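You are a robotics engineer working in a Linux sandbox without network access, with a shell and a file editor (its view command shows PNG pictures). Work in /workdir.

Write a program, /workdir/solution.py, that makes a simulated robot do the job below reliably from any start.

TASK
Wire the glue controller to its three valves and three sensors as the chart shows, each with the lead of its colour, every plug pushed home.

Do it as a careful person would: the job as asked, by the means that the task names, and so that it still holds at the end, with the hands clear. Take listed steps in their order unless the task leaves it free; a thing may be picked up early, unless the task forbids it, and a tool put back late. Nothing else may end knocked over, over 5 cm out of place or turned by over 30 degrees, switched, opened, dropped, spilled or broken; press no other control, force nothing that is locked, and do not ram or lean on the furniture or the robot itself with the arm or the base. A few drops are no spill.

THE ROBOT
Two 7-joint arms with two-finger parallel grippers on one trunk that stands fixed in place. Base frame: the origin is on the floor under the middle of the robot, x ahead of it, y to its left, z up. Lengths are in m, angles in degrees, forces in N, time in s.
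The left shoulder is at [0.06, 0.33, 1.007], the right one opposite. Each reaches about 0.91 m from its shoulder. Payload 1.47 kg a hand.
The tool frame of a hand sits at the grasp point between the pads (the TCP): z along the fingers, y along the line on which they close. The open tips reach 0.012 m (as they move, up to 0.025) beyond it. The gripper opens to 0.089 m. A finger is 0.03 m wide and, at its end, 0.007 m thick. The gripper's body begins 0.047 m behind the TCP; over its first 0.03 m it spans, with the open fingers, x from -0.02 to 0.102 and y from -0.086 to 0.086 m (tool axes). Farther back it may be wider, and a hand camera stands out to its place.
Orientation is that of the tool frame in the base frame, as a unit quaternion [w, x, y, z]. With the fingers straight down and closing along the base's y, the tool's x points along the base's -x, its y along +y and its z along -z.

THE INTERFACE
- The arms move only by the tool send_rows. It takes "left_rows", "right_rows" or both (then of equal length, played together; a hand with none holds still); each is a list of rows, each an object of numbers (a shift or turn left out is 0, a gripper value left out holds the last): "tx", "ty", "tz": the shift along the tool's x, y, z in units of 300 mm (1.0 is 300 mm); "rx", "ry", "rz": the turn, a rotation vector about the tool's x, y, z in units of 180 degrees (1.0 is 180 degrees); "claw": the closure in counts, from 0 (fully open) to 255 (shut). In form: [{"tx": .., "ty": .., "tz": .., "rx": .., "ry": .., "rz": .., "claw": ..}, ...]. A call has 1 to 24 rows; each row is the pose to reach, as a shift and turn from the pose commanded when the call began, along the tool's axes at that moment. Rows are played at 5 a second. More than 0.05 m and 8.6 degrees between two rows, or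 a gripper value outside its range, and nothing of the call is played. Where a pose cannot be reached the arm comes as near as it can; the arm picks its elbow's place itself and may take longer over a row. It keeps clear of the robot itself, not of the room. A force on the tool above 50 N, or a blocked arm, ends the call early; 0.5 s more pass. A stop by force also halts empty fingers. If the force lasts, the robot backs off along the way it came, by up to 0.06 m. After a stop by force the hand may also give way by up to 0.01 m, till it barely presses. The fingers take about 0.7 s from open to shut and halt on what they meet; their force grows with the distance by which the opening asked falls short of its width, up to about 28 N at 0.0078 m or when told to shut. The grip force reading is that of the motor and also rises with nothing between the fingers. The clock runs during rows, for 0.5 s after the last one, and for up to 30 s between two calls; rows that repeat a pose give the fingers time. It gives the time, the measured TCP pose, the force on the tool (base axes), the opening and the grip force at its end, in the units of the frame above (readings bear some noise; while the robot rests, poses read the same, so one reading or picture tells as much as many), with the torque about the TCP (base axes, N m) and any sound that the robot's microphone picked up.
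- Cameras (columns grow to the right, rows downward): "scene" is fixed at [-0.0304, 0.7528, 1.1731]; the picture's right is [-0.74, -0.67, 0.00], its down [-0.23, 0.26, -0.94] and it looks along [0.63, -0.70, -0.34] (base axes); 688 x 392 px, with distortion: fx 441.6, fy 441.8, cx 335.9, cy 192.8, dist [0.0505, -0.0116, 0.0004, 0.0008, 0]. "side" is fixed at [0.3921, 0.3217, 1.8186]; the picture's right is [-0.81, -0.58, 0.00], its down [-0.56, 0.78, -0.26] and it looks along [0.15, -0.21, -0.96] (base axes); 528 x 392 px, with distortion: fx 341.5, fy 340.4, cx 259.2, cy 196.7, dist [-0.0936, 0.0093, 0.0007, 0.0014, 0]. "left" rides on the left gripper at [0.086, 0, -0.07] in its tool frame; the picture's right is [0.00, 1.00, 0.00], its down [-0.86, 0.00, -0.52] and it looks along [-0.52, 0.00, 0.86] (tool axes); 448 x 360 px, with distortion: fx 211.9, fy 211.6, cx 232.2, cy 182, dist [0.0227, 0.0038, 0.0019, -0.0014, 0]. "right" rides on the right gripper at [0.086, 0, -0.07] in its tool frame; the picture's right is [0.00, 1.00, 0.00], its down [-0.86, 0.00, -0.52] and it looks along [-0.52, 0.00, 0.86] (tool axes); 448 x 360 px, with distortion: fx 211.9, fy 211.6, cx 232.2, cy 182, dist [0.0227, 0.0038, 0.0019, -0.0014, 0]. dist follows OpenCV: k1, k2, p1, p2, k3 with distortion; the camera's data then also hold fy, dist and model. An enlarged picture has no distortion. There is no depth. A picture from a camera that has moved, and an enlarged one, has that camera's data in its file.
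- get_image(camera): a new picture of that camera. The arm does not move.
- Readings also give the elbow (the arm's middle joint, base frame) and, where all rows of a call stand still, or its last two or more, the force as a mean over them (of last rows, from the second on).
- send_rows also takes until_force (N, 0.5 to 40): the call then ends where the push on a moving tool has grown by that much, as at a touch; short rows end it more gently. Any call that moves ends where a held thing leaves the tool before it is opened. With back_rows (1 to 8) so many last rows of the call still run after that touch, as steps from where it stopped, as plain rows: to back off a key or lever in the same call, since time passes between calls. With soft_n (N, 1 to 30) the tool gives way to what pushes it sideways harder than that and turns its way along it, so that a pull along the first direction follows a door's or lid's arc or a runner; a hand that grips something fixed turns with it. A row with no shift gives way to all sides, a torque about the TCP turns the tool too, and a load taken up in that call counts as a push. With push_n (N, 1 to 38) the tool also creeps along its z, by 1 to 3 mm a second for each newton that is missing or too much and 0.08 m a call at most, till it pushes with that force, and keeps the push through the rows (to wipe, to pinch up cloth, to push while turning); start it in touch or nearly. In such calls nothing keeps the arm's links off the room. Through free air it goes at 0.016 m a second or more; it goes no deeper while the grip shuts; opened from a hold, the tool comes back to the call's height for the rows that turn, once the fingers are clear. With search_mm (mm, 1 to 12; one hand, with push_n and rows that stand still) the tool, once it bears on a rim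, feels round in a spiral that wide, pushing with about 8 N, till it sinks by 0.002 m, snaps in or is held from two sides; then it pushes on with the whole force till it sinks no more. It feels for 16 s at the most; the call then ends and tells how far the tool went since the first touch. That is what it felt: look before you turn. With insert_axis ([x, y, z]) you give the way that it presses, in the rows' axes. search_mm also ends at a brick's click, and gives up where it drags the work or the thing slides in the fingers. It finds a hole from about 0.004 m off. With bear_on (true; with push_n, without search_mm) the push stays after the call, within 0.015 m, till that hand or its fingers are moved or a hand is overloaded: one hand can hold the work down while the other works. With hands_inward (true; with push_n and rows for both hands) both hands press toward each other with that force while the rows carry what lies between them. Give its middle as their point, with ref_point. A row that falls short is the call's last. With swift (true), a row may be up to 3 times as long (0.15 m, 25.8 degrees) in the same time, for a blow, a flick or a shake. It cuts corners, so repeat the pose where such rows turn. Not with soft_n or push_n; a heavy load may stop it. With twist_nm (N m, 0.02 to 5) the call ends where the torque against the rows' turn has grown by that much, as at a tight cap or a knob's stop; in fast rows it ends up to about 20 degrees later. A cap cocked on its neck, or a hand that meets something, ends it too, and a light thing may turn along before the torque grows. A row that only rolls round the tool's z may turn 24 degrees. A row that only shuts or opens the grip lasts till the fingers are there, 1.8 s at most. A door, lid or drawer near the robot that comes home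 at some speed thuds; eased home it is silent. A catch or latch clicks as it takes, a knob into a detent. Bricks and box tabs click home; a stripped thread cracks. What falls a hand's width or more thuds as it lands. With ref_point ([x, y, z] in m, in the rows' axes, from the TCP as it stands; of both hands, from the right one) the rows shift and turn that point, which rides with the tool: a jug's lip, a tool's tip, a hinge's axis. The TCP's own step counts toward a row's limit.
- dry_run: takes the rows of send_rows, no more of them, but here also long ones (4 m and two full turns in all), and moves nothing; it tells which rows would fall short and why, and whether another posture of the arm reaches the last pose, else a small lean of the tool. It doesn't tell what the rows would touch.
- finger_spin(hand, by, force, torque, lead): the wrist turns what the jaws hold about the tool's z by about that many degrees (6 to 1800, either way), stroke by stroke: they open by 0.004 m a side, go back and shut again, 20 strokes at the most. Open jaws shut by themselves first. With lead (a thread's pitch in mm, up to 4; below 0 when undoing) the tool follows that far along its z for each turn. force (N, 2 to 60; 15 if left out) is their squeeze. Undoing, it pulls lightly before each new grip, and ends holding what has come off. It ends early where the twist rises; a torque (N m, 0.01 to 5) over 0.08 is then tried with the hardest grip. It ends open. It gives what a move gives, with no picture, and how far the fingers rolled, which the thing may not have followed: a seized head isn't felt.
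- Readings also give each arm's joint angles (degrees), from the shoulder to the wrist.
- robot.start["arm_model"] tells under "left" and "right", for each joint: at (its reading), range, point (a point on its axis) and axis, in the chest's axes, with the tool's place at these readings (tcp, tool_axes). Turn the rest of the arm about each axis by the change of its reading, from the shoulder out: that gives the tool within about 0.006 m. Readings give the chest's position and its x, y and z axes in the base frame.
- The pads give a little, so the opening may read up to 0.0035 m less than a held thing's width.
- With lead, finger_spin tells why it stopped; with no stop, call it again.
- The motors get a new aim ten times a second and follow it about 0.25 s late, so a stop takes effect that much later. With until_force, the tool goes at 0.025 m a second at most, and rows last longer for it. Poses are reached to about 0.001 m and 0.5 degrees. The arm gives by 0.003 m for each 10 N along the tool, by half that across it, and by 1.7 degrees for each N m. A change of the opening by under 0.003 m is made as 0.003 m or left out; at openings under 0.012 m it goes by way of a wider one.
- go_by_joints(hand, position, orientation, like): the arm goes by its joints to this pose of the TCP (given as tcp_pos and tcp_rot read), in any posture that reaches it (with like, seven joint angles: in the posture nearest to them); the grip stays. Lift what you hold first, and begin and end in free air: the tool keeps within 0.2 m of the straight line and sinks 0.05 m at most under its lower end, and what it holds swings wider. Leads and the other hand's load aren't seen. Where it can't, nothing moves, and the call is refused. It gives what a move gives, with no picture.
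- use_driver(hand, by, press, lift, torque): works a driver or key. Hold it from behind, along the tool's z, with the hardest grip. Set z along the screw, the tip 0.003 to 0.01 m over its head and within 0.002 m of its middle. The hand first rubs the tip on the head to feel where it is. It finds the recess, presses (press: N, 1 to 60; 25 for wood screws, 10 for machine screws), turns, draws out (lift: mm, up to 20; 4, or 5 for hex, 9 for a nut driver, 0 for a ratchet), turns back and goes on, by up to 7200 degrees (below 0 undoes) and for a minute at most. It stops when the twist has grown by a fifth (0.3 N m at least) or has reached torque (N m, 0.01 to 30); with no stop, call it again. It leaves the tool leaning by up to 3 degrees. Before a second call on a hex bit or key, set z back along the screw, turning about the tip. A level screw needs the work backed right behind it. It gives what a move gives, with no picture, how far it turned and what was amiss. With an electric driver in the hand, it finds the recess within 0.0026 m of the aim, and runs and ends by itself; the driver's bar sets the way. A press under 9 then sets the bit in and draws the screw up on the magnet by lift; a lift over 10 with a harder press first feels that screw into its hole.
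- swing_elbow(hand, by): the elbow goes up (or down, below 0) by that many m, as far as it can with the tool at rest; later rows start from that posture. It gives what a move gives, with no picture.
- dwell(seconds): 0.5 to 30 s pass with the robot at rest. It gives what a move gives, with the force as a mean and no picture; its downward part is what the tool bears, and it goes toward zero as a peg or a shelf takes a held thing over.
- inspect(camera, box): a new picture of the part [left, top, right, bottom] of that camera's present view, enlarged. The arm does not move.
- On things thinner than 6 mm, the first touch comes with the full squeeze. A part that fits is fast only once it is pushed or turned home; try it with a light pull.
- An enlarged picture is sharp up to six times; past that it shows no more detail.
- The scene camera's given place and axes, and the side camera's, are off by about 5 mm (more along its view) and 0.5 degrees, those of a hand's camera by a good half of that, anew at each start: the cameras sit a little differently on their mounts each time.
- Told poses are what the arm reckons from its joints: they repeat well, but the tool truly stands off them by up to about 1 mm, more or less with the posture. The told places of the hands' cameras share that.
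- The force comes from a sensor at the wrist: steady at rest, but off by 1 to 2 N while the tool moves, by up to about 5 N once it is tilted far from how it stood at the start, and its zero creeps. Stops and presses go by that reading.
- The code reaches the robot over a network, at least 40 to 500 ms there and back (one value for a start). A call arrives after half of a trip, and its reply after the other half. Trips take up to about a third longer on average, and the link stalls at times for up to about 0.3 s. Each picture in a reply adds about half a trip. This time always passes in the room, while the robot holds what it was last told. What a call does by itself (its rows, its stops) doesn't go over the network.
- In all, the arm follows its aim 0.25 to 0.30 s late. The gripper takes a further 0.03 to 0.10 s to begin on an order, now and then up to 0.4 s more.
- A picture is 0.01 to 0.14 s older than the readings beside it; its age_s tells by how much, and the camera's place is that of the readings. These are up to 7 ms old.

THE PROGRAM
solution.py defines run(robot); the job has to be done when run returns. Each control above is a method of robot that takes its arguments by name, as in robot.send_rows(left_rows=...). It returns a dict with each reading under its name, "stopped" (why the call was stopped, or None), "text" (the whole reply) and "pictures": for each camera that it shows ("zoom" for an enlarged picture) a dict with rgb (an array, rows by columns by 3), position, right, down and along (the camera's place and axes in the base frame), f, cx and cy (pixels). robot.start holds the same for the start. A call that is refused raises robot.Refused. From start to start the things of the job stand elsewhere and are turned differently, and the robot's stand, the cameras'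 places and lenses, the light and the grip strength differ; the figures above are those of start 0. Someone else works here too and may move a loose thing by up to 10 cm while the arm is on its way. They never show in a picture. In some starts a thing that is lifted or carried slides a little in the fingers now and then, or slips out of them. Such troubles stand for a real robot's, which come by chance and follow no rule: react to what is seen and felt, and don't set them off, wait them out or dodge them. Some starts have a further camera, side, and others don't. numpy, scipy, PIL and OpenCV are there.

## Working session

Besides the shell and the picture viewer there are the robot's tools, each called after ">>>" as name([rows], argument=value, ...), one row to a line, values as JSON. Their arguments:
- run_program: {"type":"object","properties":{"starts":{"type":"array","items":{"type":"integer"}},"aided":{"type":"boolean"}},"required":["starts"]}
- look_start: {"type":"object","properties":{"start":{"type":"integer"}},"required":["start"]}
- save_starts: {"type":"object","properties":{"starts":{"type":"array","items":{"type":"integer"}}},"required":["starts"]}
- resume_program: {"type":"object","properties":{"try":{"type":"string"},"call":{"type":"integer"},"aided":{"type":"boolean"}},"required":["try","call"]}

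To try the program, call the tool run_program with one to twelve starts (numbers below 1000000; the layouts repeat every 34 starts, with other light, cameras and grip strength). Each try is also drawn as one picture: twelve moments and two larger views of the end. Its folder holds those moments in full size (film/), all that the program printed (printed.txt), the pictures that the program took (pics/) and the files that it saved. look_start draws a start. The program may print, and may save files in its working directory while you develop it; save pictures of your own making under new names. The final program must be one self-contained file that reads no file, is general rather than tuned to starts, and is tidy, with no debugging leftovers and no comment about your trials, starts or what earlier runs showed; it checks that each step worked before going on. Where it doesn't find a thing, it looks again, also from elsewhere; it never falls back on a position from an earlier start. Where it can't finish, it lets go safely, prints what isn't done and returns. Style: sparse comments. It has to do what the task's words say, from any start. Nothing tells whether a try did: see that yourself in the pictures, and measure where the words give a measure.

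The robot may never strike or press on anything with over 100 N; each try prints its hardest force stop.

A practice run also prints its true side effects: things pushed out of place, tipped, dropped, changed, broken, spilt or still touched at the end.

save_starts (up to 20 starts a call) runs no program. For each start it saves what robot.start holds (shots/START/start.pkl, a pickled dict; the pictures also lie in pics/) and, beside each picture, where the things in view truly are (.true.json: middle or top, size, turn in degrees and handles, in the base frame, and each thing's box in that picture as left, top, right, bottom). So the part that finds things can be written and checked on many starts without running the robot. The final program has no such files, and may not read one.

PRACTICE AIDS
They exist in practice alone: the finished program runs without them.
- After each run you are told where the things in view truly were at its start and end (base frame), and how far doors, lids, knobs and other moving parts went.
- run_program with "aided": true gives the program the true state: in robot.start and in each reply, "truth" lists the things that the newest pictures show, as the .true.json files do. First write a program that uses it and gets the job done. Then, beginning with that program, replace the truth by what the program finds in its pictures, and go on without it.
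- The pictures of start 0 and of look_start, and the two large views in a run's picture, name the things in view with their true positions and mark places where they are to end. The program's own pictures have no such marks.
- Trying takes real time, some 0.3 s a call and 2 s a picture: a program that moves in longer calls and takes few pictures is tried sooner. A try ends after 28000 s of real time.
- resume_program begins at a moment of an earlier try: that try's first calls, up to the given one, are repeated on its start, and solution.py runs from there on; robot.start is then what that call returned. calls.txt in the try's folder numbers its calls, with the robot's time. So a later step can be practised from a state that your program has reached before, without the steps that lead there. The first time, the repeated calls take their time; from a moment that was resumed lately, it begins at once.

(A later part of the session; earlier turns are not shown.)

```bash
cd /workdir; ls; wc -l src/*.py dev/*.py; cat src/a_head.py src/b_rig.py
```

```text
__pycache__
dev
pics
runs
shots
solution.py
src
start0
tools_truth.py
   86 src/a_head.py
  109 src/b_rig.py
  166 src/c_plugs.py
  110 src/d_arms.py
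  431 src/e_job.py
   54 dev/base.py
   25 dev/cam.py
   35 dev/data.py
   53 dev/dbg.py
   26 dev/exp_run.py
   11 dev/mont.py
   80 dev/rig.py
   24 dev/survey_run.py
   28 dev/t1.py
   15 dev/t2.py
 1253 total
"""Wires the glue controller to its valves and sensors.

Poses are [x, y, z, heading, pitch, roll]: heading is the way a held plug points, pitch leans the hand
back over the cable, roll turns it about the plug.
"""
from dataclasses import dataclass
from itertools import product

import cv2
import numpy as np
from scipy.optimize import least_squares
from scipy.spatial.transform import Rotation

CHART = {'red': ('port 1', 'valve A'), 'yellow': ('port 2', 'valve B'), 'blue': ('port 3', 'valve C'),
         'green': ('port 4', 'encoder'), 'white': ('port 5', 'photo eye'), 'black': ('port 6', 'pressure')}
# Rough place of each socket along the rig (left is positive); the true ones are measured.
PATTERN = {'valve A': .370, 'valve B': .290, 'valve C': .210, 'port 1': .105, 'port 2': .063, 'port 3': .021,
           'port 4': -.021, 'port 5': -.063, 'port 6': -.105, 'photo eye': -.210, 'encoder': -.290, 'pressure': -.370}
SIDE = {'left': 1, 'right': -1}
OTHER = {'left': 'right', 'right': 'left'}
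UP = np.array([0., 0., 1.])
SOCKET_HEIGHT = .052
PITCH = 30.


def wrap(angle):
    return (angle + 180) % 360 - 180


def direction(heading, tilt=0.):
    a, b = np.radians(heading), np.radians(tilt)
    return np.stack(np.broadcast_arrays(np.cos(a) * np.cos(b), np.sin(a) * np.cos(b), np.sin(b)), -1)


def frame(heading, pitch, roll):
    return Rotation.from_euler('ZXY', [heading, roll, -pitch], degrees=True).as_matrix() * [1, -1, -1]


def unit(v):
    return v / np.linalg.norm(v, axis=-1, keepdims=True)


def crossing(lines):
    """The point nearest to some lines, each given by two of its points."""
    across = [np.eye(3) - np.outer(unit(b - a), unit(b - a)) for a, b in lines]
    return np.linalg.lstsq(sum(across), sum(m @ a for m, (a, _) in zip(across, lines)), rcond=None)[0]


class View:
    """A picture with its camera; mount is the camera's true shift and turn from its told place."""

    def __init__(self, picture, hand):
        self.hand = hand
        self.rgb = np.asarray(picture['rgb'], np.float32)
        self.gray = self.rgb.mean(2)
        u, _, vt = np.linalg.svd(np.array([picture['right'], picture['down'], picture['along']], float))
        self.told = np.array(picture['position'], float), u @ vt
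        self.focal = np.array([picture['f'], picture.get('fy', picture['f'])])
        self.centre = np.array([picture['cx'], picture['cy']])
        self.dist = np.array(picture.get('dist', np.zeros(5)), float)
        self.remount(np.zeros(6))

    def remount(self, mount):
        position, axes = self.told
        self.position = position + axes.T @ mount[:3]
        self.axes = Rotation.from_rotvec(mount[3:]).as_matrix() @ axes
        return self

    def project(self, points):
        q = (points - self.position) @ self.axes.T
        n = q[..., :2] / np.maximum(q[..., 2:], 1e-4)
        if self.dist.any():
            k1, k2, p1, p2, k3 = self.dist
            x, y = n[..., 0], n[..., 1]
            r2 = np.minimum(x * x + y * y, 4)
            gain = 1 + r2 * (k1 + r2 * (k2 + r2 * k3))
            n = np.stack([x * gain + 2 * p1 * x * y + p2 * (r2 + 2 * x * x),
                          y * gain + p1 * (r2 + 2 * y * y) + 2 * p2 * x * y], -1)
        return n * self.focal + self.centre

    def sample(self, image, points):
        """Values of an image at a 2-D array of points; NaN outside the picture."""
        uv = self.project(points).astype(np.float32)
        return cv2.remap(image, uv[..., 0], uv[..., 1], cv2.INTER_LINEAR, borderValue=(np.nan,) * 4)


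class Rig:
    """The row of sockets. Its axes: out from the faces toward the robot, along to the left, up from the table."""

    def __init__(self, origin, yaw):
        self.origin, self.yaw = np.array(origin, float), yaw
        self.along = dict(PATTERN)
        self.table = origin[2] - SOCKET_HEIGHT

    def at(self, out, along, up=0.):
        out, along, up = (np.asarray(a, float)[..., None] for a in (out, along, up))
        foot = np.r_[self.origin[:2], self.table]
        return foot - out * direction(self.yaw) + along * direction(self.yaw + 90) + up * UP

    def local(self, points):
        d = points - np.r_[self.origin[:2], self.table]
        return np.stack([-d @ direction(self.yaw), d @ direction(self.yaw + 90), d[..., 2]], -1)

    def socket(self, name):
        return self.origin + self.along[name] * direction(self.yaw + 90)

    def solid(self, filled):
        """Points on the rig, the chart and the plugs that are in."""
        blocks = [(-.12, 0, -.137, .137, .11), (-.12, 0, -.41, .41, .01), (-.14, -.13, -.2, .2, .4)]
        for name, along in self.along.items():
            if 'port' not in name:
                blocks += [(-.04, 0, along - .023, along + .023, .082), (-.06, -.008, along - .028, along + .028, .125),
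                           (-.025, -.015, along - .005, along + .005, .155)]
        points = [self.at(out, self.along[name], SOCKET_HEIGHT + up)
                  for name in filled for out in (.01, .02, .03, .04) for up in (-.007, .007)]
        for back, front, right, left, top in blocks:
            along = np.linspace(right, left, int((left - right) / .012) + 2)[:, None]
            points += list(self.at(front, along, np.linspace(0, top, int(top / .012) + 2)).reshape(-1, 3))
            points += list(self.at(np.linspace(back, front, 5), along, top).reshape(-1, 3))
        return np.array(points)

    def pose(self, out, along, up, heading=0., pitch=PITCH, roll=0.):
        return np.r_[self.at(out, along, up), self.yaw + heading, pitch, roll]


def find_rig(views):
    """Finds the row of light rings with dark middles."""
    step, best = .002, (0.,)
    y, x = np.mgrid[-.7:.7:step, .45:.95:step]
    for z in (.775, .79, .805):
        grid, score = np.dstack([x, y, np.full_like(x, z)]), 0
        for view in views:
            ring = np.min([view.sample(view.gray, grid + [0, .0072 * np.cos(a), .0072 * np.sin(a)])
                           for a in np.arange(6) * np.pi / 3], 0)
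            hole = view.sample(view.gray, grid)
            score = np.maximum(score, np.nan_to_num((ring - hole) / (ring + hole + 20)).clip(0, .4))
        score = cv2.GaussianBlur(cv2.dilate(score, np.ones((5, 5), np.uint8)), (0, 0), 2)
        for yaw in np.arange(-15, 15.1, .5):
            shifts = np.round(-np.outer(list(PATTERN.values()), direction(yaw + 90)[1::-1]) / step).astype(int)
            total = sum(np.roll(score, shift, (0, 1)) for shift in shifts)
            k = np.unravel_index(np.argmax(total), total.shape)
            best = max(best, (float(total[k]), x[k], y[k], z, yaw))
    return Rig(best[1:4], best[4]) if best[0] > 1.2 else None


def locate_socket(view, guess, yaw, reach, least=.85):
    """The point of the face plane on which an empty socket shows, or None."""
    step, half = .00025, 32
    k = np.arange(-half - int(reach / step), half + int(reach / step) + 1) * step
    points = guess + k[None, :, None] * direction(yaw + 90) + k[:, None, None] * UP
    patch = view.sample(view.gray, points)
    if np.isnan(patch).any():
        return None
    r = np.hypot(*np.mgrid[-half:half + 1, -half:half + 1]) * step
    disc = (r <= half * step).astype(np.float32)
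    model = np.clip((r - .0045) / .002, -.5, .5).astype(np.float32)
    model = (model - model[disc > 0].mean()) * disc
    match, mean, square = (cv2.matchTemplate(a, b, cv2.TM_CCORR) for a, b in
                           ((patch, model / np.linalg.norm(model)), (patch, disc), (patch * patch, disc)))
    match /= np.sqrt(np.maximum(square - mean * mean / disc.sum(), 0) + 25 * disc.sum())
    j, i = np.unravel_index(np.argmax(match), match.shape)
    if match[j, i] < least or min(i, j) == 0 or max(i, j) == len(match) - 1:
        return None
    return points[j + half, i + half]


def calibrate(rig, views, table=None):
    """Adjusts the rig and both camera mounts to the sockets seen; gives the mounts and the sockets seen."""
    names, nominal = list(PATTERN), np.array(list(PATTERN.values()))
    spread = np.r_[np.tile([.003] * 3 + [.005] * 3, 2), [.0007 if 'port' in n else .004 for n in names]]

    def apply(x):
        rig.origin, rig.yaw, rig.along = x[:3], np.degrees(x[3]), dict(zip(names, nominal + x[16:]))
        mounts = {'left': x[4:10], 'right': x[10:16]}
        for view in views:
            view.remount(mounts[view.hand])
        return mounts

    def misfit(x):
        apply(x)
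        errors = [(view.project(rig.socket(name)) - uv) * weight for view, name, uv, weight in seen]
        height = [] if table is None else [(x[2] - table - SOCKET_HEIGHT) / .0001]
        return np.concatenate(errors + [x[4:] / spread, height])

    x = np.r_[rig.origin, np.radians(rig.yaw), np.zeros(24)]
    for reach in (.014, .006):
        apply(x)
        found = [(v, n, locate_socket(v, rig.socket(n), rig.yaw, reach)) for v in views for n in names]
        seen = [(v, n, v.project(p), 1 / (v.focal * .0005 / np.linalg.norm(p - v.position) + .2))
                for v, n, p in found if p is not None]
        x = least_squares(misfit, x, loss='soft_l1', x_scale=.003).x
    rig.table = x[2] - SOCKET_HEIGHT
    return apply(x), {name for _, name, _, _ in seen}
```

```bash
cd /workdir; cat src/c_plugs.py src/d_arms.py
```

```text
def ramp(x, low, high):
    return np.clip((x - low) / (high - low), 0, 1).astype(np.float32)


def table_tint(views, rig):
    out, along = np.mgrid[.03:.27:.005, -.45:.45:.005]
    pixels = np.concatenate([view.sample(view.rgb, rig.at(out, along)).reshape(-1, 3) for view in views])
    return np.median(pixels[pixels.min(1) > 40], 0)


def classify(view, tint, table):
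    """Gives the view soft masks of the six lead colours, and of bare metal."""
    log = np.log((view.rgb + 8) / (tint + 8))
    red_green = cv2.GaussianBlur(log[..., 0] - log[..., 1], (0, 0), .7)
    yellow_blue = cv2.GaussianBlur(log[..., :2].mean(2) - log[..., 2], (0, 0), .7)
    light = log.mean(2)
    strength, hue = np.hypot(red_green, yellow_blue), np.degrees(np.arctan2(yellow_blue, red_green))
    masks = {colour: ramp(strength, low, low + .33) * ramp(np.abs(wrap(hue - middle)), 33, 21)
             for colour, middle, low in (('red', 25, .25), ('yellow', 87, .25), ('green', 180, .18), ('blue', 240, .5))}
    plain = 1 - np.max(list(masks.values()), 0)
    bare = np.where((plain > .7) & (light > -.75), light, 0)
    size = int(.025 * view.focal[0] / (view.position[2] - table)) * 2 + 1
    light -= cv2.medianBlur(np.uint8(np.clip(bare * 100 + 128, 0, 255)), min(size, 151)) / 100 - 1.28
    masks['white'] = ramp(light, .14, .34) * plain
    masks['black'] = ramp(-light - np.clip(yellow_blue, -.3, .1), .5, .95) * ramp(plain, 0, .5)
    view.masks, view.metal, view.plain = masks, ramp(light, -.25, .3) * plain, float(tint.mean())
    return view


def probes(gap):
    """Points in and around a plug's outline, in mm: along, across, toward the camera, body side or not,
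    then the weights of the colour, black and metal masks."""
    rows = []

    def edge(s, t, up, normal, channel, weight, square=0):
        for side in (1, -1) if t else (1,):
            for sign in (1, -1):
                shift = -sign * gap * np.array(normal)
                rows.append([s + shift[0], side * (t + shift[1]), up, square, *np.eye(3)[channel] * weight * sign])

    for s in (-13, -8, -3, 2):
        edge(s, 7.5, 0, (0, 1), 0, .030, 1)
    for s in (-25, -22):
        edge(s, 8.4 + .2 * s, 0, (0, 1), 0, .030)
    edge(-16.4, 6.4, 0, (-.7, .7), 0, .030, 1)
    for s in (21, 23, 25):
        edge(s, 3.9, 0, (0, 1), 1, .035)
    for t in (0, 1.5):
        edge(27, t, 0, (1, 0), 1, .030)
    rows += [[s, t, 7.5, 0, .02, 0, 0] for s in (-11, -4, 3) for t in (-3, 3)]
    rows += [[s, t, 7, 0, 0, -.03, .025] for s in (11.5, 13.5) for t in (-2, 0, 2)]
    return np.array(rows)


def probe(view, image, poses, points):
    """The weighted sum of an image at the probe points of plugs at poses [x, y, z, heading, tilt]."""
    axis = direction(poses[:, 3], poses[:, 4])
    across = unit(np.cross(axis, view.position - poses[:, :3]))
    toward = np.cross(across, axis)
    lean = np.abs(across[:, 2:])
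    t = points[:, 1] + np.sign(points[:, 1]) * points[:, 3] * 5 * (lean + np.sqrt(1 - lean ** 2) - 1)
    where = poses[:, None, :3] + 1e-3 * (points[:, :1] * axis[:, None] + t[..., None] * across[:, None]
                                         + points[:, 2:3] * toward[:, None])
    return (np.nan_to_num(view.sample(image, where)).reshape(*t.shape, -1) * points[:, 4:]).sum((1, 2))


def plug_score(view, colour, gap):
    """A function that rates plug poses by the view: about 1 for a true one."""
    image, points = np.dstack([view.masks[colour], view.masks['black'], view.metal]), probes(gap)
    return lambda poses: probe(view, image, poses, points)


def nose_score(view, pose, gap):
    """The same for the dark nose alone, by its contrast; pose tells from which side it is seen."""
    ahead = (view.position - pose[:3]) @ direction(*pose[3:]) * 1e3
    edges = [(s, side * 3.9, 0, 0, side) for s in np.arange(19, 25.6, .5) for side in (1, -1)]
    for t in np.arange(-2, 2.1, .5):
        edges.append((27, t, np.sqrt(2.9 ** 2 - t * t) * np.sign(27 - ahead), 1, 0))
        edges.append((17, t, np.sqrt((3.9 if ahead > 17 else 7.2) ** 2 - t * t), -.5, 0))
    points = np.array([[s + sign * gap * np.sign(ds), t + sign * gap * dt, up, 0, sign * abs(ds + dt) / len(edges)]
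                       for s, t, up, ds, dt in edges for sign in (1, -1)])
    image = np.minimum(view.gray, 1.2 * view.plain) / view.plain
    return lambda poses: probe(view, image, poses, points)


def climb(score, start, spread, rounds=10, count=120):
    """Cross-entropy search for the highest score near start."""
    random, mean, root = np.random.default_rng(0), np.array(start, float), np.diag(spread)
    for _ in range(rounds):
        tries = mean + random.standard_normal((count, len(root))) @ root
        tries[0] = mean
        best = tries[np.argsort(-score(tries))[:count // 6]]
        _, size, axes = np.linalg.svd(np.r_[(best - mean) * np.sqrt(.8 / len(best)), root * .3], full_matrices=False)
        mean, root = best.mean(0), size[:, None] * axes
    return float(score(mean[None])[0]), mean


def find_plugs(view, colour, rig, lift=0.):
    """Plugs of a colour lying in front of the rig, as (score, pose)."""
    out, along = np.mgrid[.0:.36:.0015, -.62:.62:.0015]
    grid = rig.at(out, along, .0075 + lift)
    mask = np.nan_to_num(view.sample(view.masks[colour], grid))
    solid = cv2.GaussianBlur(ramp(mask, 0, .6), (0, 0), 3) - .8 * cv2.blur(mask, (31, 31))
    heading, shift, side = (a.ravel() for a in np.mgrid[0:360:12., -.003:.0131:.004, -.003:.0031:.003])
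    offsets = shift[:, None] * direction(heading) + side[:, None] * direction(heading + 90)
    score, found = plug_score(view, colour, 2.), []
    for _ in range(50):
        j, i = np.unravel_index(np.argmax(solid), solid.shape)
        if solid[j, i] < .42:
            break
        cv2.circle(solid, (int(i), int(j)), 6, 0, -1)
        poses = np.c_[grid[j, i] + offsets, heading, 0 * heading]
        scores = score(poses)
        if scores.max() > .45:
            found.append(climb(score, poses[scores.argmax()], [.002, .002, 0, 6, 0], 5, 60))
    return [f for f in found if f[0] > .6]


def distinct(found):
    kept = []
    for score, pose in sorted(found, key=lambda f: -f[0]):
        gaps = [(pose[:3] - p[:3]) @ direction(p[3] + np.array([0, 90])).T / [.03, .012] for _, p in kept]
        if all(np.linalg.norm(gap) > 1 for gap in gaps):
            kept.append((score, pose))
    return kept


class Clutter:
    """What lies on the table, seen from above: thin things (cables) and thick ones (plugs), by colour."""
    STEP = .001

    def __init__(self, views, rig, box=((0, .36), (-.62, .62))):
        self.rig, self.low = rig, np.array(box)[:, 0]
        out, along = np.mgrid[box[0][0]:box[0][1]:self.STEP, box[1][0]:box[1][1]:self.STEP]
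        grid = rig.at(out, along, .004)
        labels, steepest = np.zeros(out.shape, np.uint8), np.zeros(out.shape)
        for view in views:
            masks = np.array([np.full_like(view.gray, .5)] + [view.masks[colour] for colour in CHART])
            uv = view.project(grid).astype(np.float32)
            seen = cv2.remap(np.uint8(masks.argmax(0) + 1), uv[..., 0], uv[..., 1], cv2.INTER_NEAREST)
            steep = unit(view.position - grid)[..., 2] * (seen > 0)
            labels = np.where(steep > steepest, seen, labels)
            steepest = np.maximum(steep, steepest)
        self.known = labels > 0
        self.masks = {colour: self.opened(labels == k + 2, 3) for k, colour in enumerate(CHART)}

    @staticmethod
    def opened(mask, size):
        return cv2.morphologyEx(np.uint8(mask), cv2.MORPH_OPEN, cv2.getStructuringElement(cv2.MORPH_ELLIPSE, (size, size)))

    def layers(self, without=None):
        masks = [mask for colour, mask in self.masks.items() if colour != without]
        return np.max(masks, 0), np.max([self.opened(mask, 9) for mask in masks], 0)

    def read(self, layer, points):
        k = np.round((self.rig.local(points)[..., :2] - self.low) / self.STEP).astype(int)
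        inside = ((k >= 0) & (k < layer.shape)).all(-1)
        return np.where(inside, layer[k[..., 0] * inside, k[..., 1] * inside], 0)

    def area(self, layer, plug, along, across):
        """Square mm of the layer in a strip on each side of a plug; the limits are in mm from its middle."""
        s, t = np.mgrid[along[0]:along[1], across[0]:across[1]] * 1e-3
        points = [plug[:3] + s[..., None] * direction(plug[3]) + side * t[..., None] * direction(plug[3] + 90) for side in (1, -1)]
        return float(self.read(layer, np.array(points)).sum())


def room(pose, opening, solid):
    """The distance from the hand at a pose to the nearest of some points."""
    half = opening / 2
    boxes = np.array([[-.015, .015, half + .007, -.005, .025], [-.015, .015, half + .015, -.02, .012],
                      [-.012, .012, half / 2 + .04, -.035, -.025], [-.012, .012, half / 2 + .056, -.065, -.04],
                      [-.03, .03, .05, -.15, -.047], [.06, .105, .018, -.1, -.066], [-.055, 0, .015, -.12, -.085],
                      [-.06, .06, .06, -.3, -.15]])
    x, y, z = ((solid - pose[:3]) @ frame(*pose[3:])).T[:, :, None]
    gaps = (np.maximum(boxes[:, 0] - x, x - boxes[:, 1]), np.abs(y) - boxes[:, 2], np.maximum(boxes[:, 3] - z, z - boxes[:, 4]))
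    return float(np.sqrt(sum(np.maximum(gap, 0) ** 2 for gap in gaps).min()))


class Arms:
    """Straight moves between poses, and pictures from the hands."""

    def __init__(self, robot):
        self.robot, self.reply = robot, robot.start
        self.heard = []
        self.mounts = {hand: np.zeros(6) for hand in SIDE}
        self.shoulders = {hand: np.array([.06, .33 * side, 0]) + robot.start['chest position'] for hand, side in SIDE.items()}
        self.aim = {hand: self.measured(hand, -180 * side) for hand, side in SIDE.items()}
        self.cameras = {hand: (View(robot.start['pictures'][hand], hand), self.aim[hand]) for hand in SIDE}

    def measured(self, hand, near=None):
        w, x, y, z = self.reply[hand + '_tcp_rot']
        axes = Rotation.from_quat([x, y, z, w]).as_matrix() * [1, -1, -1]
        heading, roll, pitch = Rotation.from_matrix(axes).as_euler('ZXY', degrees=True)
        near = self.aim[hand][3] if near is None else near
        return np.r_[self.reply[hand + '_tcp_pos'], near + wrap(heading - near), -pitch, roll]

    def width(self, hand):
        return self.reply[hand + '_grip_width']

    def force(self, hand):
        return np.array(self.reply[hand + '_force'])

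    def spare_reach(self, hand, pose):
        x, y, z = pose[:3] - .247 * frame(*pose[3:])[:, 2] - self.shoulders[hand]
        return .635 - np.hypot(np.hypot(x, y) - .076, z)

    def can_follow(self, goals):
        paths = {hand: self.path(hand, goal, .3, 60.) for hand, goal in goals.items()}
        count = max(map(len, paths.values()))
        rows = {hand + '_rows': self.rows(hand, path + path[-1:] * (count - len(path))) for hand, path in paths.items()}
        try:
            text = self.robot.dry_run(**rows)['text']
        except self.robot.Refused as error:
            dbg('refused', error)  #DBG
            return False
        if 'short' in text: dbg('dry', text)  #DBG
        return 'short' not in text

    def arrived(self, hand, goal):
        off = self.measured(hand) - goal
        return np.linalg.norm(off[:3]) < .005 and np.abs(off[3:]).max() < 2.5

    def rows(self, hand, poses, opening=None):
        start = self.aim[hand]
        axes, rows = frame(*start[3:]), []
        for pose in poses:
            turn = Rotation.from_matrix(axes.T @ frame(*pose[3:])).as_rotvec(degrees=True)
            values = np.r_[axes.T @ (pose[:3] - start[:3]) / .3, turn / 180]
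            rows.append(dict(zip(('tx', 'ty', 'tz', 'rx', 'ry', 'rz'), values.tolist())))
            if opening is not None:
                rows[-1]['claw'] = int(np.clip(round(255 * (1 - opening / .0888)), 0, 255))
        return rows

    def path(self, hand, goals, step, turn):
        poses = [self.aim[hand]]
        for goal in np.atleast_2d(goals):
            start, d = poses[-1], goal - poses[-1]
            n = int(np.ceil(max(1, np.linalg.norm(d[:3]) / step, np.hypot(d[3], np.abs(d[4:]).sum()) / turn)))
            poses += [start + d * k / n for k in range(1, n + 1)]
        return poses[1:]

    def move(self, goals, opening=None, step=.04, turn=8., hold=0, **options):
        """Takes each hand through its goal poses; gives why it was stopped, or None."""
        paths = {hand: self.path(hand, goal, step, turn) for hand, goal in goals.items()}
        count = max(map(len, paths.values())) + hold
        paths = {hand: path + path[-1:] * (count - len(path)) for hand, path in paths.items()}
        for k in range(0, count, 20):
            rows = {hand + '_rows': self.rows(hand, path[k:k + 20], opening) for hand, path in paths.items()}
            self.reply = self.robot.send_rows(**rows, **options)
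            stopped = self.reply['stopped']
            self.heard.append(str(self.reply.get('heard') or ''))
            dbg_move(self, paths, k)  #DBG
            for hand, path in paths.items():
                self.aim[hand] = path[k:k + 20][-1]
                off = self.measured(hand) - self.aim[hand]
                if stopped or 'push_n' in options or np.linalg.norm(off[:3]) > .012 or np.abs(off[3:]).max() > 4:
                    self.aim[hand] = self.measured(hand)
            if stopped:
                return stopped
        return None

    def look(self, hand, box=None):
        reply = self.robot.get_image(camera=hand) if box is None else self.robot.inspect(camera=hand, box=box)
        return View(reply['pictures'][hand if box is None else 'zoom'], hand).remount(self.mounts[hand])

    def look_at(self, hand, points, least=75):
        """An enlarged picture of the part of the hand's view that holds some points."""
        pose, (camera, start) = self.measured(hand), self.cameras[hand]
        as_at_start = (np.asarray(points) - pose[:3]) @ frame(*pose[3:]) @ frame(*start[3:]).T + start[:3]
        uv = camera.remount(self.mounts[hand]).project(as_at_start)
        size = np.array(camera.gray.shape[::-1])
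        half = size / size[0] * min(size[0], max(least, *(np.ptp(uv, axis=0) * size[0] / size))) / 2
        middle = np.clip((uv.min(0) + uv.max(0)) / 2, half, size - half)
        return self.look(hand, np.r_[middle - half, middle + half].round().astype(int).tolist())
```

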